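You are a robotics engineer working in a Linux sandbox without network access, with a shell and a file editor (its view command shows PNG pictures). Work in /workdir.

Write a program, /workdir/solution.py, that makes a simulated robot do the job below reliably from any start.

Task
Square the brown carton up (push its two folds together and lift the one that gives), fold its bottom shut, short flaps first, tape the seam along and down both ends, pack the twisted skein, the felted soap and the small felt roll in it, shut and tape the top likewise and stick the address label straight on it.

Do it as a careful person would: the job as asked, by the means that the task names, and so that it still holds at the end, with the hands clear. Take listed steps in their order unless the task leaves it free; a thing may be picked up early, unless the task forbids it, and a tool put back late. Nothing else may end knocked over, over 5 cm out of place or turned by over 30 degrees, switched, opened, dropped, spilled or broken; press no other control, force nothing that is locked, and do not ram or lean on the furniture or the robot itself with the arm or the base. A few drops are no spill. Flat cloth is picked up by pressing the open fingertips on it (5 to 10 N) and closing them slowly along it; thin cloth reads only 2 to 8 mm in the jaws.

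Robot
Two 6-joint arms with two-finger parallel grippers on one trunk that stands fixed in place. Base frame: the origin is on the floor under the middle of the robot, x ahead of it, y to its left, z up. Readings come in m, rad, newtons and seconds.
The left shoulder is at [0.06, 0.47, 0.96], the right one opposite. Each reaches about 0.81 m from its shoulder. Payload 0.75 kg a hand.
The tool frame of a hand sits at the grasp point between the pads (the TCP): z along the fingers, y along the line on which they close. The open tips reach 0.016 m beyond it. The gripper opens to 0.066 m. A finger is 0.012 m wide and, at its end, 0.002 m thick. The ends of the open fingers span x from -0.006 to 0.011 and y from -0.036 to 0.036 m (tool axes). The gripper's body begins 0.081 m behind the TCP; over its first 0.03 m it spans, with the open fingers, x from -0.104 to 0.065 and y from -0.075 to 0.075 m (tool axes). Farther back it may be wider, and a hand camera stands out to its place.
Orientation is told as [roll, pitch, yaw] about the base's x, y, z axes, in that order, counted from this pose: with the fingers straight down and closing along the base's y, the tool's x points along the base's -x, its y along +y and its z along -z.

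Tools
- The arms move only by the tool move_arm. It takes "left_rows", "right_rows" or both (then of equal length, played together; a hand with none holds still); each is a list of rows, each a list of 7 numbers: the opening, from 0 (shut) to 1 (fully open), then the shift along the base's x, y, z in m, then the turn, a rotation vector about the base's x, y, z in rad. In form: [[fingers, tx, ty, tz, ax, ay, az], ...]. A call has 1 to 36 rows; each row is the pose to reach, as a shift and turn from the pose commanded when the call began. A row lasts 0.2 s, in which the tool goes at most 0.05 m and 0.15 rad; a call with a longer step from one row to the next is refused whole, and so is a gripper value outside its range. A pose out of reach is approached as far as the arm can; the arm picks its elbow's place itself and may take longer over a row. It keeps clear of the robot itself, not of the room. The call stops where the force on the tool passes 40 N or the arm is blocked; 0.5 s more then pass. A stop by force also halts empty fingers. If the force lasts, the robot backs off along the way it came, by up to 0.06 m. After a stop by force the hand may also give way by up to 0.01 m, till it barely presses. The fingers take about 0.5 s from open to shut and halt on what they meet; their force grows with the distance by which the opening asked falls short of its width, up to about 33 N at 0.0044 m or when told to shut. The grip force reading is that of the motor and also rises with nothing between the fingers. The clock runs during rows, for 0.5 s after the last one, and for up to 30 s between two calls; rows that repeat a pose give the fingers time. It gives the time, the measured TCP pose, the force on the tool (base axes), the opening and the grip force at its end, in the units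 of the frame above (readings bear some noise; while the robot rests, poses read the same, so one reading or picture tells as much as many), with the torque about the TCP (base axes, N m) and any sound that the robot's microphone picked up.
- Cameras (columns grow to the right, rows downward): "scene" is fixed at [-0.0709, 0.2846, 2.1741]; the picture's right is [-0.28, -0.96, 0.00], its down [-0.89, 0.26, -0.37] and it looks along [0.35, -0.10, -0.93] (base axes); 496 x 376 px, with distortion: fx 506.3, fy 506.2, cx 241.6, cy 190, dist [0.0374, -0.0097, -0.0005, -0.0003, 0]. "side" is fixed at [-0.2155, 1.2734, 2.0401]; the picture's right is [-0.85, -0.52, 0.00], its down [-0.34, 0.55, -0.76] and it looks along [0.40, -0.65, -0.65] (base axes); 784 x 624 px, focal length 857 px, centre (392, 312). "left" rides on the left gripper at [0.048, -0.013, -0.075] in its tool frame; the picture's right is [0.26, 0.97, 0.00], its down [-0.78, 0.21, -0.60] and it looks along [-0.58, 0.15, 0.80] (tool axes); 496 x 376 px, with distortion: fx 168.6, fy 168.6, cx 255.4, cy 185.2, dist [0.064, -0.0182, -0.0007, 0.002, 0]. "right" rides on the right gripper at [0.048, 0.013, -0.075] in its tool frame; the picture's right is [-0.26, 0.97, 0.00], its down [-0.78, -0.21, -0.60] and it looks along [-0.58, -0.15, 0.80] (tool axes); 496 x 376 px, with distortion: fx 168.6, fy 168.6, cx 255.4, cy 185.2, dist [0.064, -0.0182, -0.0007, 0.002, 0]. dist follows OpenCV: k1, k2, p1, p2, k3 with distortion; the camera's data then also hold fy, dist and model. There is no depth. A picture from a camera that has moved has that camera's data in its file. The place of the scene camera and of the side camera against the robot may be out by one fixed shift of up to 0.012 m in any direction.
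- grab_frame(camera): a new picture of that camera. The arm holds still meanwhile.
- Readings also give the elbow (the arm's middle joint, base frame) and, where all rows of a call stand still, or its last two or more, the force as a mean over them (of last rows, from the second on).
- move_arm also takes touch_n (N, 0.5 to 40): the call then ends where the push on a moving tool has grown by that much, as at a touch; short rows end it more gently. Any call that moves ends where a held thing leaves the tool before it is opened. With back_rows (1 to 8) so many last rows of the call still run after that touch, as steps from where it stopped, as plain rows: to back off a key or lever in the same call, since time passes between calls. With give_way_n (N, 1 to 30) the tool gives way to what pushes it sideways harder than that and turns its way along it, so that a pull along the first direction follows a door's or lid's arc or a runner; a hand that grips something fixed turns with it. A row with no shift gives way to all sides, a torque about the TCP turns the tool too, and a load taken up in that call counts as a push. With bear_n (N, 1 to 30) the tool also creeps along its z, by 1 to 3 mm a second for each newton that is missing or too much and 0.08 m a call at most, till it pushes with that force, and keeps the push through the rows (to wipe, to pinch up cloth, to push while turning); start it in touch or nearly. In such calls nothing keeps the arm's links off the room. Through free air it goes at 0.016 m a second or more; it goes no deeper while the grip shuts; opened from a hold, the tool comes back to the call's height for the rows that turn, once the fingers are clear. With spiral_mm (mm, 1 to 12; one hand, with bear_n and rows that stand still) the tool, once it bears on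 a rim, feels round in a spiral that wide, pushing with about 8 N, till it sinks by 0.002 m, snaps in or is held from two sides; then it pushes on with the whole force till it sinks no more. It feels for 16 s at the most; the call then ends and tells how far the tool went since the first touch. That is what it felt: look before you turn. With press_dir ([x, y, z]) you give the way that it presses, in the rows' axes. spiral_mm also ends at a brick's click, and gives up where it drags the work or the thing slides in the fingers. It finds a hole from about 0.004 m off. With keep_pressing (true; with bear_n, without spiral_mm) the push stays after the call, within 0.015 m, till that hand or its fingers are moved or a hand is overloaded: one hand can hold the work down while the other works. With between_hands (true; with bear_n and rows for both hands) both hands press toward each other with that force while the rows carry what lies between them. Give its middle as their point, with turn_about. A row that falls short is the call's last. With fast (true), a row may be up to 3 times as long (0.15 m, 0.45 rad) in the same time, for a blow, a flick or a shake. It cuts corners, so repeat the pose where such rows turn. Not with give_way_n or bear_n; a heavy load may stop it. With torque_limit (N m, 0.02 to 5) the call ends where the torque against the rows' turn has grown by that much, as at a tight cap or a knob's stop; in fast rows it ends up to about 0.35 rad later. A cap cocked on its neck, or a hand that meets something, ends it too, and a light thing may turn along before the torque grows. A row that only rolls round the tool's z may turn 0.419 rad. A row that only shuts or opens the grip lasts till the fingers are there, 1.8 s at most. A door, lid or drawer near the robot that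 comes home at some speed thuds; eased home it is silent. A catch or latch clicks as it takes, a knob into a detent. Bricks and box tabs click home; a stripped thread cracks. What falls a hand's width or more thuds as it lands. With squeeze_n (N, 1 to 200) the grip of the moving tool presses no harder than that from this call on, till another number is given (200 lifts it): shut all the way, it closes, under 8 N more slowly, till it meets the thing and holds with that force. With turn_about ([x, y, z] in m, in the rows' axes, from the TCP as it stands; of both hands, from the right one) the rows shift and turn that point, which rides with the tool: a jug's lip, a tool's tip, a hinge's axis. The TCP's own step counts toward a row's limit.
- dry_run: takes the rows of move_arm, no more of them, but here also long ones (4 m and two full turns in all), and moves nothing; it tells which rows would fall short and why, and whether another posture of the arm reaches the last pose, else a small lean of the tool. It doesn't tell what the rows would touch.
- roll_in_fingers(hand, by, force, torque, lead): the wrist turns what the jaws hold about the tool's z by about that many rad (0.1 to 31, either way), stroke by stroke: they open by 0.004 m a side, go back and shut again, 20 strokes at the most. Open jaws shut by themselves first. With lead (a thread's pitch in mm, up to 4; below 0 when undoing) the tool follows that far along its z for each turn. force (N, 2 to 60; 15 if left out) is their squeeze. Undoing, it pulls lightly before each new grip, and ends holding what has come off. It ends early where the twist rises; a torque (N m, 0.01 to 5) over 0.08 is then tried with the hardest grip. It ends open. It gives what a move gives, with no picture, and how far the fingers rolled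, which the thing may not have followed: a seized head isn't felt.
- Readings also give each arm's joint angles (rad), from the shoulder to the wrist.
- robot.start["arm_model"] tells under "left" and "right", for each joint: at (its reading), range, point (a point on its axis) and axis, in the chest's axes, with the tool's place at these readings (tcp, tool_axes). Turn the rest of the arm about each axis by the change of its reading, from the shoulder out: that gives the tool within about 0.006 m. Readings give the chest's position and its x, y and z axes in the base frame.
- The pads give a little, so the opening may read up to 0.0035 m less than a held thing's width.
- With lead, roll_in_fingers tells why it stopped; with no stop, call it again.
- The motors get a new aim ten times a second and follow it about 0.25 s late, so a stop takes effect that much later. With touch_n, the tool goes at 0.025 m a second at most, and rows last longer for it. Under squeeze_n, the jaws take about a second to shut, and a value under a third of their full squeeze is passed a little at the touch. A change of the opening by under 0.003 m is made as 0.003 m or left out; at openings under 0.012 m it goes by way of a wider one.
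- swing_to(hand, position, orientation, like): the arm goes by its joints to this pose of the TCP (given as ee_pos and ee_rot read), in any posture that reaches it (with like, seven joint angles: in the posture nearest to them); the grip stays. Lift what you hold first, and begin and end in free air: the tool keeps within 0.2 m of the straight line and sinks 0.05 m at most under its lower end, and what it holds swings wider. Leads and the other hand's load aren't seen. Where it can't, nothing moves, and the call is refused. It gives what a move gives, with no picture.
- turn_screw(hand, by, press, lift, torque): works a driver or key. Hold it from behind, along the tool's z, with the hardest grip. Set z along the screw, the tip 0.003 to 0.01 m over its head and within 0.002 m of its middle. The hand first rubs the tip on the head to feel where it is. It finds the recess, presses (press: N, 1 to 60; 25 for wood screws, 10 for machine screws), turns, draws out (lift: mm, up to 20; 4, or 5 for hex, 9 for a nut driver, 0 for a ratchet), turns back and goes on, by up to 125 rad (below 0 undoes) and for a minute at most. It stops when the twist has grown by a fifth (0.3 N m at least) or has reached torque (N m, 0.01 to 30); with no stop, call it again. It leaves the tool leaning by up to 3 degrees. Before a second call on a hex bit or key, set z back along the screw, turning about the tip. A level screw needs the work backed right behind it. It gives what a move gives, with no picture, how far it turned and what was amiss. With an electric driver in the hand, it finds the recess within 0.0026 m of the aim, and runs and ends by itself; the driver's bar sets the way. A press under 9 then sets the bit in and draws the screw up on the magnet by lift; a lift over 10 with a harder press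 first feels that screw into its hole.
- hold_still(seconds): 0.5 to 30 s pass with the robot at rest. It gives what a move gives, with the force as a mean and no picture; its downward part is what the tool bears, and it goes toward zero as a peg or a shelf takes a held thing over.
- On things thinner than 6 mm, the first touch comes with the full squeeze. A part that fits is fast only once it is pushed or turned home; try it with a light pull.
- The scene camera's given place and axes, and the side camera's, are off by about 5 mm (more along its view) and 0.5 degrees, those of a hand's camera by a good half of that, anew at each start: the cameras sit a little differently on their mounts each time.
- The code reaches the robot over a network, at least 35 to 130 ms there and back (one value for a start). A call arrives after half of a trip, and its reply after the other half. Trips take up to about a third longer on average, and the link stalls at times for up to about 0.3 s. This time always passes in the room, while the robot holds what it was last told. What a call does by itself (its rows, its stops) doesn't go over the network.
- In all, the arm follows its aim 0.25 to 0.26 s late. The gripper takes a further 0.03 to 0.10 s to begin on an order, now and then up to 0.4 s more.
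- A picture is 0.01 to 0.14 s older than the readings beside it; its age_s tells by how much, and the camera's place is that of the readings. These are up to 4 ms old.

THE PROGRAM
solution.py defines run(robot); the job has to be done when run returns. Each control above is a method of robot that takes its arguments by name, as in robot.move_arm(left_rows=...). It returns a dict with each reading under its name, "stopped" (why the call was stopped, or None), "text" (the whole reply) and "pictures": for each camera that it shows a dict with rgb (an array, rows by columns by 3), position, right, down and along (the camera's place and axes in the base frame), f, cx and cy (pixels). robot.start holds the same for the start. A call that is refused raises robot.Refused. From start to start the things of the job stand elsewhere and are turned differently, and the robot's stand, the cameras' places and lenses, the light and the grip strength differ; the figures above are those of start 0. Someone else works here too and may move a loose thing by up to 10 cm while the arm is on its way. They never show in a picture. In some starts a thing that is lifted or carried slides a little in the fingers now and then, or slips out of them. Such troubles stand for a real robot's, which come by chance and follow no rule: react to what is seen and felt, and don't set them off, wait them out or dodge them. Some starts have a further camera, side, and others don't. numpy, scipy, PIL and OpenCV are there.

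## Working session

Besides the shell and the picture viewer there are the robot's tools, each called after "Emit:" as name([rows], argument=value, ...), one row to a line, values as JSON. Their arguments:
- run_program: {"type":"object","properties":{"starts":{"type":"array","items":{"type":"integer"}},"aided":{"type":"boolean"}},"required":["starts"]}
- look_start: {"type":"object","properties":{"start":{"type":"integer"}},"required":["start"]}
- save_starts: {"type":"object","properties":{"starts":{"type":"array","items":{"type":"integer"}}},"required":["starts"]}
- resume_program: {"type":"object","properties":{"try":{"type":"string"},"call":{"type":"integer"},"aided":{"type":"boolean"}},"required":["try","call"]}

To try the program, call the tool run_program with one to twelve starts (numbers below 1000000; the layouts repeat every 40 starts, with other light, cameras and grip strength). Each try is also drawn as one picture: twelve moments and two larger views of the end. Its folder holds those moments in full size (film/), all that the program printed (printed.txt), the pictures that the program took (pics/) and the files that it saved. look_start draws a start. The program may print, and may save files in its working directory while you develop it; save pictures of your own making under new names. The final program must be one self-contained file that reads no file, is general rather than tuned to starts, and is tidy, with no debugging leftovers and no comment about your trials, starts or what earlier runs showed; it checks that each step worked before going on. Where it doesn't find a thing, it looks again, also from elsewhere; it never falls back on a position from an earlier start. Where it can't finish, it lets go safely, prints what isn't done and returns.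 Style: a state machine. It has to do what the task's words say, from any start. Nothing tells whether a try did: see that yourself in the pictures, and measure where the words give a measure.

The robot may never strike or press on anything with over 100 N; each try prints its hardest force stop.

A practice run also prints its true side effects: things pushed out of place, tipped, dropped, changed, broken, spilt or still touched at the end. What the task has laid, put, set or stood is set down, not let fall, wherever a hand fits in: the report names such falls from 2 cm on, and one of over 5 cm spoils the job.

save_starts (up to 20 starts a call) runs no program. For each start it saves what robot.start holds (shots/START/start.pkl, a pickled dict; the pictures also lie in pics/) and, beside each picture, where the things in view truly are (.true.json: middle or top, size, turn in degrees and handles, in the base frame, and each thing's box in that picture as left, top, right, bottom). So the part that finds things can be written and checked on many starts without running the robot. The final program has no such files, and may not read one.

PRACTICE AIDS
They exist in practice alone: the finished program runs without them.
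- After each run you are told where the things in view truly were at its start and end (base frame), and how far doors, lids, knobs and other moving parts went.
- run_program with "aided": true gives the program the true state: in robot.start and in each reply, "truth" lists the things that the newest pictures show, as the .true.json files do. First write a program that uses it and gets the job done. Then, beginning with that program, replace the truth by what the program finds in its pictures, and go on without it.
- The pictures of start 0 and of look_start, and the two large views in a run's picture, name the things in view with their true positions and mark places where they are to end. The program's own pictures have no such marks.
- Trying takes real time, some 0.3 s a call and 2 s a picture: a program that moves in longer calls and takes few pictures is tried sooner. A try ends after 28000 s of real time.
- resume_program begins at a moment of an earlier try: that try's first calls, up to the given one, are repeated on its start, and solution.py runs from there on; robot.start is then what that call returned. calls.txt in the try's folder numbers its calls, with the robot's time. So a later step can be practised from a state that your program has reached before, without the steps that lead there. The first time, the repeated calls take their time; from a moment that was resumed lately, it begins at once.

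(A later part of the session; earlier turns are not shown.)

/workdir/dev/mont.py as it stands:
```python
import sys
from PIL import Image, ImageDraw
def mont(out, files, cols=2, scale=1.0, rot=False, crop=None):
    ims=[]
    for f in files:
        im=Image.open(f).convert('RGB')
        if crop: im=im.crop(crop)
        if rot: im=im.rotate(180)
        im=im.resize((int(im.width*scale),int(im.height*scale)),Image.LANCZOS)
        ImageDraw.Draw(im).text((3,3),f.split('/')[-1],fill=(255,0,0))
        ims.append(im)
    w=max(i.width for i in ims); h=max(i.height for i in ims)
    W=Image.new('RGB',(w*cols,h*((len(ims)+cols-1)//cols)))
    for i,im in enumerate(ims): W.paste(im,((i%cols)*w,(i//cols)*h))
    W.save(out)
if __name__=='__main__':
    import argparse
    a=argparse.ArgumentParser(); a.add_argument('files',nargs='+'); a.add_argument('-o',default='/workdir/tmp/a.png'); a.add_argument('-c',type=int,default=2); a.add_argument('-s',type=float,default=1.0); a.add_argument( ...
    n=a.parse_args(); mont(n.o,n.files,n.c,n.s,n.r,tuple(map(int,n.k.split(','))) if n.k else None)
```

Emit:
run_program(starts=[0,3,5,6,10,22,26,39], aided=true)

```text
start 0: the program ran to its end; ended at 34 s after 31 calls; force stops 0; side effects: none; picture: runs/060_start0/film.png
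truly, at the start (base frame, m): brown carton middle [0.495, 0.122, 0.742], turned -85.0 degrees; twisted skein middle [0.518, 0.536, 0.758], turned 175.0 degrees; brown carton inside top [0.451, 0.119, 0.813], turned -85.0 degrees; felted soap middle [0.387, 0.399, 0.756], turned 102.0 degrees; small felt roll middle [0.474, 0.335, 0.759], turned -74.0 degrees; address label middle [0.499, -0.385, 0.815], turned -81.0 degrees; leaflet middle [0.709, 0.42, 0.887], turned -88.0 degrees; brown carton left bottom flap middle [0.41, 0.15, 0.748], turned to 0.0 degrees (shut 90.0, open 0.0); brown carton left wall middle [0.492, 0.157, 0.748], turned to 2.0 degrees (shut 90.0, open 0.0); brown carton back bottom flap middle [0.421, -0.024, 0.751], turned to 0.0 degrees (shut 90.0, open 0.0); brown carton left top flap middle [0.574, 0.164, 0.748], turned to 0.0 degrees (shut 90.0, open 0.0); brown carton front bottom flap middle [0.409, 0.115, 0.742], turned to 0.0 degrees (shut 90.0, open 0.0); brown carton front top flap middle [0.581, 0.13, 0.742], turned to 0.0 degrees (shut 90.0, open 0.0); brown carton back wall middle [0.507, -0.017, 0.751], turned to 178.0 degrees (shut 90.0, open 0.0); teal tape gun middle [0.531, -0.195, 0.769], turned -3.0 degrees; brown carton back top flap middle [0.593, -0.01, 0.751], turned to 0.0 degrees (shut 90.0, open 0.0)
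truly, at the end (base frame, m): brown carton middle [0.495, 0.122, 0.742], turned -85.0 degrees; twisted skein middle [0.518, 0.536, 0.758], turned 175.0 degrees; brown carton inside top [0.451, 0.119, 0.813], turned -85.0 degrees; felted soap middle [0.387, 0.399, 0.756], turned 102.0 degrees; small felt roll middle [0.474, 0.335, 0.759], turned -74.0 degrees; address label middle [0.499, -0.385, 0.815], turned -81.0 degrees; label feeder middle [0.525, -0.38, 0.777], turned -81.0 degrees; brown carton left bottom flap middle [0.41, 0.15, 0.748], turned to 0.0 degrees (shut 90.0, open 0.0); brown carton front bottom flap middle [0.409, 0.115, 0.742], turned to 0.0 degrees (shut 90.0, open 0.0)
truly, parts that move: brown carton left bottom flap turns from 90 (shut) to 0 (open) degrees: 0 at the start, 0 to 0 on the way, 0 at the end; brown carton left wall turns from 90 (shut) to 0 (open) degrees: 2 at the start, 2 to 2 on the way, 2 at the end; brown carton back bottom flap turns from 90 (shut) to 0 (open) degrees: 0 at the start, 0 to 0 on the way, 0 at the end; brown carton left top flap turns from 90 (shut) to 0 (open) degrees: 0 at the start, 0 to 0 on the way, 0 at the end; brown carton front bottom flap turns from 90 (shut) to 0 (open) degrees: 0 at the start, 0 to 0 on the way, 0 at the end; brown carton front top flap turns from 90 (shut) to 0 (open) degrees: 0 at the start, 0 to 0 on the way, 0 at the end; brown carton back wall turns from 90 (shut) to 0 (open) degrees: 178 at the start, 178 to 178 on the way, 178 at the end; brown carton back top flap turns from 90 (shut) to 0 (open) degrees: 0 at the start, 0 to 0 on the way, 0 at the end
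[ 0.26 -0.55  2.23 -0.08  1.2   0.27] [ 0.25 -0.54  2.23 -0.07  1.2   0.27]
[-0.26 -0.41  2.35  0.55  1.04 -1.37] [-0.26 -0.42  2.35  0.54  1.04 -1.37]
[ 0.09 -0.41  2.38  0.86  0.87 -2.31] [ 0.09 -0.41  2.38  0.86  0.87 -2.31]
[ 0.8  -0.13  2.04 -0.12  0.91 -1.23] [ 0.8  -0.14  2.04 -0.12  0.91 -1.24]
[ 1.15 -0.22  2.13 -0.57  0.86  1.1 ] [ 1.15 -0.22  2.13 -0.57  0.86  1.1 ]
[ 0.84 -0.16  2.27  0.06  0.34  0.97] [ 0.85 -0.16  2.26  0.05  0.35  0.98]
[ 1.17 -0.02  1.92 -0.64  1.28  2.42] [ 1.16 -0.02  1.92 -0.64  1.27  2.41]
[ 0.83 -0.11  2.07 -0.47  1.21  1.71] [ 0.83 -0.11  2.06 -0.47  1.2   1.71]
[ 0.96 -0.79  2.5  -0.63  0.88  0.96] [ 0.94 -0.8   2.51 -0.62  0.87  0.95]
[ 0.38 -0.74  2.34  0.03  1.37 -0.15] [ 0.4  -0.74  2.33  0.02  1.38 -0.13]
1986

start 3: the program ran to its end; ended at 36 s after 31 calls; force stops 0; side effects: none; picture: runs/060_start3/film.png
truly, at the start (base frame, m): brown carton middle [0.375, 0.128, 0.742], turned -95.0 degrees; twisted skein middle [0.245, 0.292, 0.758], turned 50.0 degrees; brown carton inside top [0.33, 0.131, 0.813], turned -95.0 degrees; felted soap middle [0.353, 0.356, 0.756], turned 91.0 degrees; small felt roll middle [0.455, 0.315, 0.759], turned 129.0 degrees; address label middle [0.299, -0.443, 0.815], turned -115.0 degrees; brown carton back wall middle [0.364, -0.012, 0.751], turned to 178.0 degrees (shut 90.0, open 0.0); brown carton back bottom flap middle [0.277, -0.005, 0.751], turned to 0.0 degrees (shut 90.0, open 0.0); brown carton back top flap middle [0.45, -0.019, 0.751], turned to 0.0 degrees (shut 90.0, open 0.0); leaflet middle [0.584, 0.32, 0.887], turned -90.0 degrees; brown carton front bottom flap middle [0.289, 0.135, 0.742], turned to 0.0 degrees (shut 90.0, open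 0.0); brown carton left wall middle [0.378, 0.163, 0.748], turned to 2.0 degrees (shut 90.0, open 0.0); brown carton front top flap middle [0.461, 0.121, 0.742], turned to 0.0 degrees (shut 90.0, open 0.0); brown carton left bottom flap middle [0.295, 0.169, 0.748], turned to 0.0 degrees (shut 90.0, open 0.0); brown carton left top flap middle [0.46, 0.156, 0.748], turned to 0.0 degrees (shut 90.0, open 0.0); teal tape gun middle [0.451, -0.232, 0.769], turned 23.0 degrees
truly, at the end (base frame, m): brown carton middle [0.375, 0.128, 0.742], turned -95.0 degrees; twisted skein middle [0.245, 0.292, 0.758], turned 50.0 degrees; brown carton inside top [0.33, 0.131, 0.813], turned -95.0 degrees; felted soap middle [0.353, 0.356, 0.756], turned 91.0 degrees; small felt roll middle [0.455, 0.315, 0.759], turned 129.0 degrees; address label middle [0.299, -0.443, 0.815], turned -115.0 degrees; label feeder middle [0.322, -0.453, 0.777], turned -115.0 degrees; brown carton left bottom flap middle [0.295, 0.169, 0.748], turned to 0.0 degrees (shut 90.0, open 0.0); brown carton front bottom flap middle [0.289, 0.135, 0.742], turned to 0.0 degrees (shut 90.0, open 0.0); brown carton left wall middle [0.378, 0.163, 0.748], turned to 2.0 degrees (shut 90.0, open 0.0); leaflet middle [0.584, 0.32, 0.887], turned -90.0 degrees; teal tape gun middle [0.451, -0.232, 0.769], turned 23.0 degrees; brown carton left top flap middle [0.46, 0.156, 0.748], turned to 0.0 degrees (shut 90.0, open 0.0)
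truly, parts that move: brown carton back wall turns from 90 (shut) to 0 (open) degrees: 178 at the start, 178 to 178 on the way, 178 at the end; brown carton back bottom flap turns from 90 (shut) to 0 (open) degrees: 0 at the start, 0 to 0 on the way, 0 at the end; brown carton back top flap turns from 90 (shut) to 0 (open) degrees: 0 at the start, 0 to 0 on the way, 0 at the end; brown carton front bottom flap turns from 90 (shut) to 0 (open) degrees: 0 at the start, 0 to 0 on the way, 0 at the end; brown carton left wall turns from 90 (shut) to 0 (open) degrees: 2 at the start, 2 to 2 on the way, 2 at the end; brown carton front top flap turns from 90 (shut) to 0 (open) degrees: 0 at the start, 0 to 0 on the way, 0 at the end; brown carton left bottom flap turns from 90 (shut) to 0 (open) degrees: 0 at the start, 0 to 0 on the way, 0 at the end; brown carton left top flap turns from 90 (shut) to 0 (open) degrees: 0 at the start, 0 to 0 on the way, 0 at the end
[ 0.26 -0.54  2.22 -0.07  1.2   0.28] [ 0.26 -0.54  2.22 -0.07  1.2   0.28]
[-0.26 -0.42  2.35  0.55  1.04 -1.38] [-0.26 -0.42  2.35  0.55  1.04 -1.38]
[ 0.08 -0.41  2.39  0.87  0.87 -2.32] [ 0.08 -0.41  2.39  0.87  0.87 -2.33]
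[ 0.8  -0.14  2.04 -0.11  0.91 -1.24] [ 0.8  -0.14  2.04 -0.11  0.9  -1.25]
[ 1.15 -0.22  2.13 -0.57  0.86  1.09] [ 1.14 -0.22  2.13 -0.56  0.86  1.08]
[ 0.85 -0.16  2.26  0.03  0.35  1.01] [ 0.85 -0.16  2.26  0.03  0.34  1.  ]
[ 1.16 -0.02  1.93 -0.64  1.27  2.42] [ 1.17 -0.02  1.92 -0.64  1.27  2.42]
[ 0.83 -0.11  2.07 -0.47  1.2   1.7 ] [ 0.84 -0.11  2.07 -0.47  1.2   1.71]
[ 0.95 -0.79  2.5  -0.63  0.88  0.97] [ 0.94 -0.79  2.5  -0.62  0.87  0.96]
[ 0.39 -0.74  2.33  0.02  1.38 -0.14] [ 0.39 -0.74  2.33  0.03  1.38 -0.15]
1986

start 5: the program ran to its end; ended at 35 s after 31 calls; force stops 0; side effects: none; picture: runs/060_start5/film.png
truly, at the start (base frame, m): brown carton middle [0.422, 0.247, 0.742], turned -72.0 degrees; twisted skein middle [0.352, 0.605, 0.758], turned 81.0 degrees; brown carton inside top [0.379, 0.233, 0.813], turned -72.0 degrees; felted soap middle [0.432, 0.432, 0.756], turned -76.0 degrees; small felt roll middle [0.483, 0.611, 0.759], turned 141.0 degrees; address label middle [0.499, -0.306, 0.815], turned -103.0 degrees; brown carton back bottom flap middle [0.383, 0.087, 0.751], turned to 0.0 degrees (shut 90.0, open 0.0); brown carton front bottom flap middle [0.34, 0.221, 0.742], turned to 0.0 degrees (shut 90.0, open 0.0); brown carton back wall middle [0.465, 0.114, 0.751], turned to 178.0 degrees (shut 90.0, open 0.0); brown carton left bottom flap middle [0.333, 0.255, 0.748], turned to 0.0 degrees (shut 90.0, open 0.0); brown carton left wall middle [0.411, 0.281, 0.748], turned to 2.0 degrees (shut 90.0, open 0.0); brown carton back top flap middle [0.547, 0.141, 0.751], turned to 0.0 degrees (shut 90.0, open 0.0); teal tape gun middle [0.539, -0.127, 0.769], turned 11.0 degrees; brown carton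 front top flap middle [0.504, 0.274, 0.742], turned to 0.0 degrees (shut 90.0, open 0.0); brown carton left top flap middle [0.489, 0.306, 0.748], turned to 0.0 degrees (shut 90.0, open 0.0); leaflet middle [0.638, 0.352, 0.887], turned -85.0 degrees
truly, at the end (base frame, m): brown carton middle [0.422, 0.247, 0.742], turned -72.0 degrees; twisted skein middle [0.352, 0.605, 0.758], turned 81.0 degrees; brown carton inside top [0.379, 0.233, 0.813], turned -72.0 degrees; felted soap middle [0.432, 0.432, 0.756], turned -76.0 degrees; small felt roll middle [0.483, 0.611, 0.759], turned 141.0 degrees; address label middle [0.499, -0.306, 0.815], turned -103.0 degrees; brown carton left bottom flap middle [0.333, 0.255, 0.748], turned to 0.0 degrees (shut 90.0, open 0.0); brown carton front bottom flap middle [0.34, 0.221, 0.742], turned to 0.0 degrees (shut 90.0, open 0.0); brown carton left wall middle [0.411, 0.281, 0.748], turned to 2.0 degrees (shut 90.0, open 0.0); brown carton left top flap middle [0.489, 0.306, 0.748], turned to 0.0 degrees (shut 90.0, open 0.0); label feeder middle [0.525, -0.312, 0.777], turned -103.0 degrees; brown carton front top flap middle [0.504, 0.274, 0.742], turned to 0.0 degrees (shut 90.0, open 0.0); brown carton back bottom flap middle [0.383, 0.087, 0.751], turned to 0.0 degrees (shut 90.0, open 0.0); leaflet middle [0.638, 0.352, 0.887], turned -85.0 degrees
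truly, parts that move: brown carton back bottom flap turns from 90 (shut) to 0 (open) degrees: 0 at the start, 0 to 0 on the way, 0 at the end; brown carton front bottom flap turns from 90 (shut) to 0 (open) degrees: 0 at the start, 0 to 0 on the way, 0 at the end; brown carton back wall turns from 90 (shut) to 0 (open) degrees: 178 at the start, 178 to 178 on the way, 178 at the end; brown carton left bottom flap turns from 90 (shut) to 0 (open) degrees: 0 at the start, 0 to 0 on the way, 0 at the end; brown carton left wall turns from 90 (shut) to 0 (open) degrees: 2 at the start, 2 to 2 on the way, 2 at the end; brown carton back top flap turns from 90 (shut) to 0 (open) degrees: 0 at the start, 0 to 0 on the way, 0 at the end; brown carton front top flap turns from 90 (shut) to 0 (open) degrees: 0 at the start, 0 to 0 on the way, 0 at the end; brown carton left top flap turns from 90 (shut) to 0 (open) degrees: 0 at the start, 0 to 0 on the way, 0 at the end
[ 0.26 -0.54  2.22 -0.08  1.21  0.28] [ 0.26 -0.54  2.23 -0.08  1.2   0.28]
[-0.26 -0.41  2.35  0.55  1.04 -1.38] [-0.27 -0.42  2.35  0.55  1.04 -1.38]
[ 0.08 -0.41  2.39  0.87  0.87 -2.33] [ 0.09 -0.41  2.38  0.86  0.87 -2.31]
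[ 0.8  -0.14  2.04 -0.12  0.9  -1.24] [ 0.79 -0.14  2.04 -0.11  0.9  -1.24]
[ 1.15 -0.22  2.13 -0.58  0.87  1.11] [ 1.15 -0.22  2.13 -0.57  0.86  1.1 ]
[ 0.85 -0.16  2.26  0.05  0.35  0.97] [ 0.86 -0.16  2.26  0.02  0.35  1.  ]
[ 1.17 -0.02  1.93 -0.64  1.27  2.42] [ 1.16 -0.02  1.92 -0.64  1.27  2.42]
[ 0.83 -0.11  2.07 -0.47  1.2   1.71] [ 0.83 -0.11  2.06 -0.47  1.2   1.71]
[ 0.95 -0.79  2.5  -0.62  0.88  0.96] [ 0.94 -0.79  2.5  -0.62  0.87  0.96]
[ 0.38 -0.74  2.33  0.03  1.38 -0.15] [ 0.4  -0.73  2.33  0.02  1.38 -0.14]
1986

start 6: the program ran to its end; ended at 33 s after 31 calls; force stops 0; side effects: none; picture: runs/060_start6/film.png
truly, at the start (base frame, m): brown carton middle [0.515, 0.11, 0.742], turned -90.0 degrees; twisted skein middle [0.471, 0.307, 0.758], turned 158.0 degrees; brown carton inside top [0.47, 0.11, 0.813], turned -90.0 degrees; felted soap middle [0.503, 0.471, 0.756], turned 102.0 degrees; small felt roll middle [0.379, 0.472, 0.759], turned -114.0 degrees; address label middle [0.545, -0.41, 0.815], turned -90.0 degrees; brown carton back bottom flap middle [0.429, -0.03, 0.751], turned to 0.0 degrees (shut 90.0, open 0.0); brown carton right bottom flap middle [0.433, -0.065, 0.744], turned to -0.0 degrees (shut 90.0, open 0.0); brown carton left bottom flap middle [0.433, 0.145, 0.748], turned to 0.0 degrees (shut 90.0, open 0.0); brown carton front bottom flap middle [0.429, 0.11, 0.742], turned to 0.0 degrees (shut 90.0, open 0.0); brown carton left wall middle [0.515, 0.145, 0.748], turned to 2.0 degrees (shut 90.0, open 0.0); brown carton back wall middle [0.515, -0.03, 0.751], turned to 178.0 degrees (shut 90.0, open 0.0); leaflet middle [0.734, 0.32, 0.887], turned -90.0 degrees; brown carton right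 wall middle [0.515, -0.065, 0.744], turned to 2.0 degrees (shut 90.0, open 0.0); brown carton left top flap middle [0.597, 0.145, 0.748], turned to 0.0 degrees (shut 90.0, open 0.0); brown carton front top flap middle [0.601, 0.11, 0.742], turned to 0.0 degrees (shut 90.0, open 0.0)
truly, at the end (base frame, m): twisted skein middle [0.471, 0.307, 0.758], turned 158.0 degrees; brown carton inside top [0.47, 0.11, 0.813], turned -90.0 degrees; felted soap middle [0.503, 0.471, 0.756], turned 102.0 degrees; small felt roll middle [0.379, 0.472, 0.759], turned -114.0 degrees; address label middle [0.545, -0.41, 0.815], turned -90.0 degrees; label feeder middle [0.571, -0.41, 0.777], turned -90.0 degrees; brown carton left bottom flap middle [0.433, 0.145, 0.748], turned to 0.0 degrees (shut 90.0, open 0.0)
truly, parts that move: brown carton back bottom flap turns from 90 (shut) to 0 (open) degrees: 0 at the start, 0 to 0 on the way, 0 at the end; brown carton right bottom flap turns from 90 (shut) to 0 (open) degrees: -0 at the start, -0 to -0 on the way, -0 at the end; brown carton left bottom flap turns from 90 (shut) to 0 (open) degrees: 0 at the start, 0 to 0 on the way, 0 at the end; brown carton front bottom flap turns from 90 (shut) to 0 (open) degrees: 0 at the start, 0 to 0 on the way, 0 at the end; brown carton left wall turns from 90 (shut) to 0 (open) degrees: 2 at the start, 2 to 2 on the way, 2 at the end; brown carton back wall turns from 90 (shut) to 0 (open) degrees: 178 at the start, 178 to 178 on the way, 178 at the end; brown carton right wall turns from 90 (shut) to 0 (open) degrees: 2 at the start, 2 to 2 on the way, 2 at the end; brown carton left top flap turns from 90 (shut) to 0 (open) degrees: 0 at the start, 0 to 0 on the way, 0 at the end
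[ 0.26 -0.54  2.23 -0.07  1.2   0.27] [ 0.26 -0.54  2.23 -0.07  1.2   0.27]
[-0.26 -0.42  2.35  0.54  1.04 -1.36] [-0.26 -0.42  2.35  0.54  1.04 -1.38]
[ 0.09 -0.41  2.38  0.86  0.86 -2.31] [ 0.08 -0.41  2.39  0.87  0.87 -2.32]
[ 0.79 -0.14  2.04 -0.11  0.9  -1.25] [ 0.79 -0.14  2.04 -0.11  0.9  -1.25]
[ 1.15 -0.22  2.14 -0.58  0.86  1.1 ] [ 1.15 -0.22  2.13 -0.58  0.87  1.1 ]
[ 0.86 -0.16  2.26  0.03  0.34  1.  ] [ 0.85 -0.16  2.27  0.06  0.34  0.97]
[ 1.16 -0.02  1.93 -0.64  1.27  2.42] [ 1.16 -0.02  1.92 -0.64  1.27  2.42]
[ 0.83 -0.12  2.08 -0.47  1.2   1.71] [ 0.83 -0.11  2.07 -0.46  1.2   1.7 ]
[ 0.95 -0.79  2.5  -0.62  0.88  0.96] [ 0.95 -0.79  2.5  -0.62  0.87  0.96]
[ 0.39 -0.74  2.33  0.03  1.38 -0.15] [ 0.39 -0.73  2.33  0.02  1.38 -0.14]
1986

start 10: the program ran to its end; ended at 34 s after 31 calls; force stops 0; side effects: none; picture: runs/060_start10/film.png
truly, at the start (base frame, m): brown carton middle [0.418, 0.103, 0.742], turned -82.0 degrees; twisted skein middle [0.467, 0.254, 0.758], turned -2.0 degrees; brown carton inside top [0.374, 0.097, 0.813], turned -82.0 degrees; felted soap middle [0.368, 0.346, 0.756], turned -4.0 degrees; small felt roll middle [0.452, 0.452, 0.759], turned 158.0 degrees; address label middle [0.562, -0.438, 0.815], turned -71.0 degrees; brown carton back bottom flap middle [0.352, -0.047, 0.751], turned to 0.0 degrees (shut 90.0, open 0.0); brown carton back wall middle [0.437, -0.035, 0.751], turned to 178.0 degrees (shut 90.0, open 0.0); leaflet middle [0.661, 0.271, 0.887], turned -86.0 degrees; brown carton left wall middle [0.413, 0.138, 0.748], turned to 2.0 degrees (shut 90.0, open 0.0); brown carton left top flap middle [0.495, 0.149, 0.748], turned to 0.0 degrees (shut 90.0, open 0.0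); brown carton front bottom flap middle [0.333, 0.092, 0.742], turned to 0.0 degrees (shut 90.0, open 0.0); brown carton back top flap middle [0.523, -0.023, 0.751], turned to 0.0 degrees (shut 90.0, open 0.0); brown carton left bottom flap middle [0.332, 0.127, 0.748], turned to 0.0 degrees (shut 90.0, open 0.0); brown carton front top flap middle [0.504, 0.115, 0.742], turned to 0.0 degrees (shut 90.0, open 0.0); teal tape gun middle [0.515, -0.215, 0.769], turned 11.0 degrees
truly, at the end (base frame, m): brown carton middle [0.418, 0.103, 0.742], turned -82.0 degrees; twisted skein middle [0.467, 0.254, 0.758], turned -2.0 degrees; brown carton inside top [0.374, 0.097, 0.813], turned -82.0 degrees; felted soap middle [0.368, 0.346, 0.756], turned -4.0 degrees; small felt roll middle [0.452, 0.452, 0.759], turned 158.0 degrees; address label middle [0.562, -0.438, 0.815], turned -71.0 degrees; brown carton left bottom flap middle [0.332, 0.127, 0.748], turned to 0.0 degrees (shut 90.0, open 0.0); brown carton left wall middle [0.413, 0.138, 0.748], turned to 2.0 degrees (shut 90.0, open 0.0); brown carton front bottom flap middle [0.333, 0.092, 0.742], turned to 0.0 degrees (shut 90.0, open 0.0); label feeder middle [0.587, -0.43, 0.777], turned -71.0 degrees; teal tape gun middle [0.515, -0.215, 0.769], turned 11.0 degrees
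truly, parts that move: brown carton back bottom flap turns from 90 (shut) to 0 (open) degrees: 0 at the start, 0 to 0 on the way, 0 at the end; brown carton back wall turns from 90 (shut) to 0 (open) degrees: 178 at the start, 178 to 178 on the way, 178 at the end; brown carton left wall turns from 90 (shut) to 0 (open) degrees: 2 at the start, 2 to 2 on the way, 2 at the end; brown carton left top flap turns from 90 (shut) to 0 (open) degrees: 0 at the start, 0 to 0 on the way, 0 at the end; brown carton front bottom flap turns from 90 (shut) to 0 (open) degrees: 0 at the start, 0 to 0 on the way, 0 at the end; brown carton back top flap turns from 90 (shut) to 0 (open) degrees: 0 at the start, 0 to 0 on the way, 0 at the end; brown carton left bottom flap turns from 90 (shut) to 0 (open) degrees: 0 at the start, 0 to 0 on the way, 0 at the end; brown carton front top flap turns from 90 (shut) to 0 (open) degrees: 0 at the start, 0 to 0 on the way, 0 at the end
[ 0.26 -0.54  2.22 -0.07  1.2   0.27] [ 0.26 -0.55  2.23 -0.07  1.2   0.27]
[-0.27 -0.42  2.35  0.55  1.05 -1.38] [-0.26 -0.41  2.35  0.54  1.04 -1.37]
[ 0.09 -0.41  2.39  0.87  0.87 -2.32] [ 0.08 -0.41  2.4   0.87  0.87 -2.33]
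[ 0.8  -0.14  2.05 -0.12  0.9  -1.24] [ 0.8  -0.14  2.05 -0.12  0.9  -1.23]
[ 1.15 -0.22  2.13 -0.57  0.86  1.09] [ 1.15 -0.22  2.13 -0.58  0.87  1.1 ]
[ 0.85 -0.16  2.26  0.04  0.34  0.99] [ 0.85 -0.16  2.26  0.04  0.35  0.99]
[ 1.16 -0.02  1.92 -0.64  1.27  2.42] [ 1.17 -0.02  1.92 -0.64  1.27  2.43]
[ 0.83 -0.12  2.07 -0.47  1.2   1.7 ] [ 0.83 -0.11  2.06 -0.47  1.2   1.7 ]
[ 0.95 -0.8   2.5  -0.63  0.88  0.96] [ 0.94 -0.8   2.5  -0.62  0.87  0.94]
[ 0.4  -0.74  2.33  0.02  1.38 -0.13] [ 0.39 -0.74  2.34  0.02  1.38 -0.13]
1986

start 22: the program ran to its end; ended at 33 s after 31 calls; force stops 0; side effects: none; picture: runs/060_start22/film.png
truly, at the start (base frame, m): brown carton middle [0.387, 0.214, 0.742], turned -90.0 degrees; twisted skein middle [0.315, 0.48, 0.758], turned -86.0 degrees; brown carton inside top [0.342, 0.214, 0.813], turned -90.0 degrees; felted soap middle [0.4, 0.569, 0.756], turned 125.0 degrees; small felt roll middle [0.471, 0.401, 0.759], turned -5.0 degrees; address label middle [0.445, -0.31, 0.815], turned -90.0 degrees; brown carton back bottom flap middle [0.301, 0.074, 0.751], turned to 0.0 degrees (shut 90.0, open 0.0); brown carton back wall middle [0.387, 0.074, 0.751], turned to 178.0 degrees (shut 90.0, open 0.0); brown carton front bottom flap middle [0.301, 0.214, 0.742], turned to 0.0 degrees (shut 90.0, open 0.0); brown carton back top flap middle [0.473, 0.074, 0.751], turned to 0.0 degrees (shut 90.0, open 0.0); brown carton left bottom flap middle [0.305, 0.249, 0.748], turned to 0.0 degrees (shut 90.0, open 0.0); teal tape gun middle [0.439, -0.144, 0.769], turned 6.0 degrees; brown carton left wall middle [0.387, 0.249, 0.748], turned to 2.0 degrees (shut 90.0, open 0.0); brown carton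 front top flap middle [0.473, 0.214, 0.742], turned to 0.0 degrees (shut 90.0, open 0.0); brown carton left top flap middle [0.469, 0.249, 0.748], turned to 0.0 degrees (shut 90.0, open 0.0); leaflet middle [0.634, 0.42, 0.887], turned -90.0 degrees
truly, at the end (base frame, m): brown carton middle [0.387, 0.214, 0.742], turned -90.0 degrees; twisted skein middle [0.315, 0.48, 0.758], turned -86.0 degrees; brown carton inside top [0.342, 0.214, 0.813], turned -90.0 degrees; felted soap middle [0.4, 0.569, 0.756], turned 125.0 degrees; small felt roll middle [0.471, 0.401, 0.759], turned -5.0 degrees; address label middle [0.445, -0.31, 0.815], turned -90.0 degrees; brown carton left bottom flap middle [0.305, 0.249, 0.748], turned to 0.0 degrees (shut 90.0, open 0.0); brown carton front bottom flap middle [0.301, 0.214, 0.742], turned to 0.0 degrees (shut 90.0, open 0.0); brown carton left wall middle [0.387, 0.249, 0.748], turned to 2.0 degrees (shut 90.0, open 0.0); label feeder middle [0.471, -0.31, 0.777], turned -90.0 degrees; brown carton left top flap middle [0.469, 0.249, 0.748], turned to 0.0 degrees (shut 90.0, open 0.0); brown carton front top flap middle [0.473, 0.214, 0.742], turned to 0.0 degrees (shut 90.0, open 0.0); brown carton back bottom flap middle [0.301, 0.074, 0.751], turned to 0.0 degrees (shut 90.0, open 0.0); teal tape gun middle [0.439, -0.144, 0.769], turned 6.0 degrees; leaflet middle [0.634, 0.42, 0.887], turned -90.0 degrees
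truly, parts that move: brown carton back bottom flap turns from 90 (shut) to 0 (open) degrees: 0 at the start, 0 to 0 on the way, 0 at the end; brown carton back wall turns from 90 (shut) to 0 (open) degrees: 178 at the start, 178 to 178 on the way, 178 at the end; brown carton front bottom flap turns from 90 (shut) to 0 (open) degrees: 0 at the start, 0 to 0 on the way, 0 at the end; brown carton back top flap turns from 90 (shut) to 0 (open) degrees: 0 at the start, 0 to 0 on the way, 0 at the end; brown carton left bottom flap turns from 90 (shut) to 0 (open) degrees: 0 at the start, 0 to 0 on the way, 0 at the end; brown carton left wall turns from 90 (shut) to 0 (open) degrees: 2 at the start, 2 to 2 on the way, 2 at the end; brown carton front top flap turns from 90 (shut) to 0 (open) degrees: 0 at the start, 0 to 0 on the way, 0 at the end; brown carton left top flap turns from 90 (shut) to 0 (open) degrees: 0 at the start, 0 to 0 on the way, 0 at the end
[ 0.25 -0.55  2.23 -0.07  1.2   0.26] [ 0.26 -0.55  2.23 -0.08  1.2   0.29]
[-0.26 -0.42  2.35  0.55  1.04 -1.37] [-0.26 -0.41  2.35  0.55  1.04 -1.38]
[ 0.09 -0.41  2.38  0.86  0.86 -2.32] [ 0.08 -0.4   2.39  0.86  0.87 -2.32]
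[ 0.79 -0.14  2.04 -0.12  0.9  -1.25] [ 0.79 -0.14  2.04 -0.11  0.9  -1.25]
[ 1.15 -0.22  2.13 -0.57  0.86  1.09] [ 1.15 -0.22  2.13 -0.57  0.86  1.1 ]
[ 0.85 -0.16  2.27  0.03  0.34  1.  ] [ 0.85 -0.16  2.26  0.03  0.35  1.  ]
[ 1.16 -0.02  1.92 -0.64  1.27  2.42] [ 1.16 -0.02  1.92 -0.64  1.27  2.41]
[ 0.83 -0.11  2.07 -0.47  1.2   1.71] [ 0.83 -0.11  2.06 -0.47  1.21  1.71]
[ 0.95 -0.79  2.5  -0.63  0.87  0.96] [ 0.94 -0.79  2.5  -0.62  0.86  0.96]
[ 0.39 -0.74  2.34  0.02  1.38 -0.14] [ 0.39 -0.74  2.33  0.02  1.38 -0.14]
1986

start 26: the program ran to its end; ended at 35 s after 31 calls; force stops 0; side effects: none; picture: runs/060_start26/film.png
truly, at the start (base frame, m): brown carton middle [0.5, 0.197, 0.742], turned -87.0 degrees; twisted skein middle [0.528, 0.482, 0.758], turned 81.0 degrees; brown carton inside top [0.455, 0.195, 0.813], turned -87.0 degrees; felted soap middle [0.633, 0.456, 0.756], turned -113.0 degrees; small felt roll middle [0.55, 0.367, 0.759], turned 1.0 degrees; address label middle [0.498, -0.323, 0.815], turned -75.0 degrees; brown carton back bottom flap middle [0.42, 0.053, 0.751], turned to 0.0 degrees (shut 90.0, open 0.0); brown carton right bottom flap middle [0.426, 0.018, 0.744], turned to -0.0 degrees (shut 90.0, open 0.0); brown carton left bottom flap middle [0.416, 0.228, 0.748], turned to 0.0 degrees (shut 90.0, open 0.0); brown carton back wall middle [0.507, 0.058, 0.751], turned to 178.0 degrees (shut 90.0, open 0.0); brown carton right wall middle [0.508, 0.022, 0.744], turned to 2.0 degrees (shut 90.0, open 0.0); brown carton front bottom flap middle [0.413, 0.193, 0.742], turned to 0.0 degrees (shut 90.0, open 0.0); brown carton left wall middle [0.498, 0.232, 0.748], turned to 2.0 degrees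 (shut 90.0, open 0.0); brown carton left top flap middle [0.58, 0.237, 0.748], turned to 0.0 degrees (shut 90.0, open 0.0); brown carton right top flap middle [0.591, 0.027, 0.744], turned to -0.0 degrees (shut 90.0, open 0.0); brown carton front top flap middle [0.586, 0.202, 0.742], turned to 0.0 degrees (shut 90.0, open 0.0)
truly, at the end (base frame, m): twisted skein middle [0.528, 0.482, 0.758], turned 81.0 degrees; brown carton inside top [0.455, 0.195, 0.813], turned -87.0 degrees; felted soap middle [0.633, 0.456, 0.756], turned -113.0 degrees; small felt roll middle [0.55, 0.367, 0.759], turned 1.0 degrees; address label middle [0.498, -0.323, 0.815], turned -75.0 degrees; brown carton left bottom flap middle [0.416, 0.228, 0.748], turned to 0.0 degrees (shut 90.0, open 0.0); brown carton front bottom flap middle [0.413, 0.193, 0.742], turned to 0.0 degrees (shut 90.0, open 0.0); label feeder middle [0.523, -0.317, 0.777], turned -75.0 degrees; brown carton left wall middle [0.498, 0.232, 0.748], turned to 2.0 degrees (shut 90.0, open 0.0)
truly, parts that move: brown carton back bottom flap turns from 90 (shut) to 0 (open) degrees: 0 at the start, 0 to 0 on the way, 0 at the end; brown carton right bottom flap turns from 90 (shut) to 0 (open) degrees: -0 at the start, -0 to -0 on the way, -0 at the end; brown carton left bottom flap turns from 90 (shut) to 0 (open) degrees: 0 at the start, 0 to 0 on the way, 0 at the end; brown carton back wall turns from 90 (shut) to 0 (open) degrees: 178 at the start, 178 to 178 on the way, 178 at the end; brown carton right wall turns from 90 (shut) to 0 (open) degrees: 2 at the start, 2 to 2 on the way, 2 at the end; brown carton front bottom flap turns from 90 (shut) to 0 (open) degrees: 0 at the start, 0 to 0 on the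 way, 0 at the end; brown carton left wall turns from 90 (shut) to 0 (open) degrees: 2 at the start, 2 to 2 on the way, 2 at the end; brown carton left top flap turns from 90 (shut) to 0 (open) degrees: 0 at the start, 0 to 0 on the way, 0 at the end
[ 0.26 -0.54  2.23 -0.08  1.2   0.28] [ 0.27 -0.55  2.23 -0.08  1.2   0.3 ]
[-0.27 -0.41  2.35  0.55  1.04 -1.38] [-0.27 -0.41  2.35  0.55  1.05 -1.39]
[ 0.09 -0.41  2.39  0.86  0.86 -2.31] [ 0.08 -0.4   2.38  0.86  0.87 -2.31]
[ 0.79 -0.14  2.04 -0.12  0.91 -1.25] [ 0.8  -0.14  2.04 -0.12  0.9  -1.24]
[ 1.15 -0.22  2.14 -0.58  0.86  1.1 ] [ 1.15 -0.22  2.14 -0.58  0.86  1.1 ]
[ 0.85 -0.16  2.26  0.02  0.34  1.01] [ 0.85 -0.16  2.27  0.05  0.34  0.99]
[ 1.17 -0.02  1.92 -0.64  1.28  2.42] [ 1.16 -0.02  1.93 -0.64  1.27  2.42]
[ 0.83 -0.12  2.07 -0.47  1.21  1.71] [ 0.83 -0.11  2.06 -0.46  1.21  1.7 ]
[ 0.94 -0.78  2.5  -0.63  0.86  0.96] [ 0.95 -0.79  2.5  -0.64  0.87  0.97]
[ 0.38 -0.73  2.33  0.02  1.38 -0.15] [ 0.38 -0.74  2.33  0.03  1.38 -0.15]
1986

start 39: the program ran to its end; ended at 33 s after 31 calls; force stops 0; side effects: none; picture: runs/060_start39/film.png
truly, at the start (base frame, m): brown carton middle [0.406, 0.053, 0.742], turned -56.0 degrees; twisted skein middle [0.296, 0.317, 0.758], turned -104.0 degrees; brown carton inside top [0.368, 0.028, 0.813], turned -56.0 degrees; felted soap middle [0.416, 0.236, 0.756], turned -125.0 degrees; small felt roll middle [0.421, 0.444, 0.759], turned 57.0 degrees; address label middle [0.359, -0.468, 0.815], turned -77.0 degrees; brown carton back bottom flap middle [0.411, -0.111, 0.751], turned to 0.0 degrees (shut 90.0, open 0.0); brown carton front bottom flap middle [0.334, 0.005, 0.742], turned to 0.0 degrees (shut 90.0, open 0.0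); brown carton right bottom flap middle [0.433, -0.139, 0.744], turned to -0.0 degrees (shut 90.0, open 0.0); brown carton left bottom flap middle [0.317, 0.037, 0.748], turned to 0.0 degrees (shut 90.0, open 0.0); brown carton back wall middle [0.483, -0.064, 0.751], turned to 178.0 degrees (shut 90.0, open 0.0); leaflet middle [0.63, 0.286, 0.887], turned -88.0 degrees; brown carton left wall middle [0.386, 0.082, 0.748], turned to 2.0 degrees (shut 90.0, open 0.0); brown carton back top flap middle [0.555, -0.016, 0.751], turned to 0.0 degrees (shut 90.0, open 0.0); brown carton left top flap middle [0.455, 0.128, 0.748], turned to 0.0 degrees (shut 90.0, open 0.0); teal tape gun middle [0.51, -0.267, 0.769], turned 10.0 degrees
truly, at the end (base frame, m): twisted skein middle [0.296, 0.317, 0.758], turned -104.0 degrees; brown carton inside top [0.368, 0.028, 0.813], turned -56.0 degrees; felted soap middle [0.416, 0.236, 0.756], turned -125.0 degrees; small felt roll middle [0.421, 0.444, 0.759], turned 57.0 degrees; address label middle [0.359, -0.468, 0.815], turned -77.0 degrees; label feeder middle [0.385, -0.462, 0.777], turned -77.0 degrees; teal tape gun middle [0.51, -0.267, 0.769], turned 10.0 degrees; brown carton right bottom flap middle [0.433, -0.139, 0.744], turned to -0.0 degrees (shut 90.0, open 0.0); brown carton back bottom flap middle [0.411, -0.111, 0.751], turned to 0.0 degrees (shut 90.0, open 0.0); brown carton left wall middle [0.386, 0.082, 0.748], turned to 2.0 degrees (shut 90.0, open 0.0); brown carton left top flap middle [0.455, 0.128, 0.748], turned to 0.0 degrees (shut 90.0, open 0.0)
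truly, parts that move: brown carton back bottom flap turns from 90 (shut) to 0 (open) degrees: 0 at the start, 0 to 0 on the way, 0 at the end; brown carton front bottom flap turns from 90 (shut) to 0 (open) degrees: 0 at the start, 0 to 0 on the way, 0 at the end; brown carton right bottom flap turns from 90 (shut) to 0 (open) degrees: -0 at the start, -0 to -0 on the way, -0 at the end; brown carton left bottom flap turns from 90 (shut) to 0 (open) degrees: 0 at the start, 0 to 0 on the way, 0 at the end; brown carton back wall turns from 90 (shut) to 0 (open) degrees: 178 at the start, 178 to 178 on the way, 178 at the end; brown carton left wall turns from 90 (shut) to 0 (open) degrees: 2 at the start, 2 to 2 on the way, 2 at the end; brown carton back top flap turns from 90 (shut) to 0 (open) degrees: 0 at the start, 0 to 0 on the way, 0 at the end; brown carton left top flap turns from 90 (shut) to 0 (open) degrees: 0 at the start, 0 to 0 on the way, 0 at the end
[ 0.26 -0.53  2.23 -0.08  1.19  0.28] [ 0.26 -0.54  2.23 -0.07  1.2   0.28]
[-0.26 -0.42  2.36  0.55  1.04 -1.38] [-0.27 -0.42  2.35  0.55  1.04 -1.38]
[ 0.08 -0.41  2.39  0.87  0.87 -2.33] [ 0.09 -0.41  2.39  0.87  0.87 -2.32]
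[ 0.8  -0.14  2.04 -0.12  0.91 -1.24] [ 0.79 -0.14  2.04 -0.12  0.9  -1.24]
[ 1.15 -0.22  2.13 -0.58  0.86  1.1 ] [ 1.14 -0.22  2.14 -0.57  0.86  1.09]
[ 0.86 -0.16  2.26  0.02  0.35  1.02] [ 0.85 -0.16  2.27  0.03  0.34  1.  ]
[ 1.17 -0.02  1.93 -0.64  1.27  2.42] [ 1.17 -0.02  1.92 -0.64  1.27  2.42]
[ 0.83 -0.11  2.06 -0.47  1.2   1.7 ] [ 0.83 -0.11  2.07 -0.47  1.2   1.71]
[ 0.94 -0.79  2.5  -0.62  0.87  0.95] [ 0.94 -0.8   2.51 -0.62  0.86  0.96]
[ 0.39 -0.74  2.33  0.02  1.38 -0.14] [ 0.4  -0.73  2.33  0.02  1.38 -0.14]
1986
```

```bash
cd /workdir && python3 dev/mont.py -r -c 5 -s 0.72 $(ls runs/060_start26/pics/*left.png | tail -10) $(ls runs/060_start26/pics/*right.png | tail -10); python3 dev/mont.py -o tmp/b.png -c 4 -s 0.9 $(for s in 0 3 5 6 10 22 26 39; do ls runs/060_start$s/pics/*scene.png | tail -1; done)
```

```text
(no output)
```

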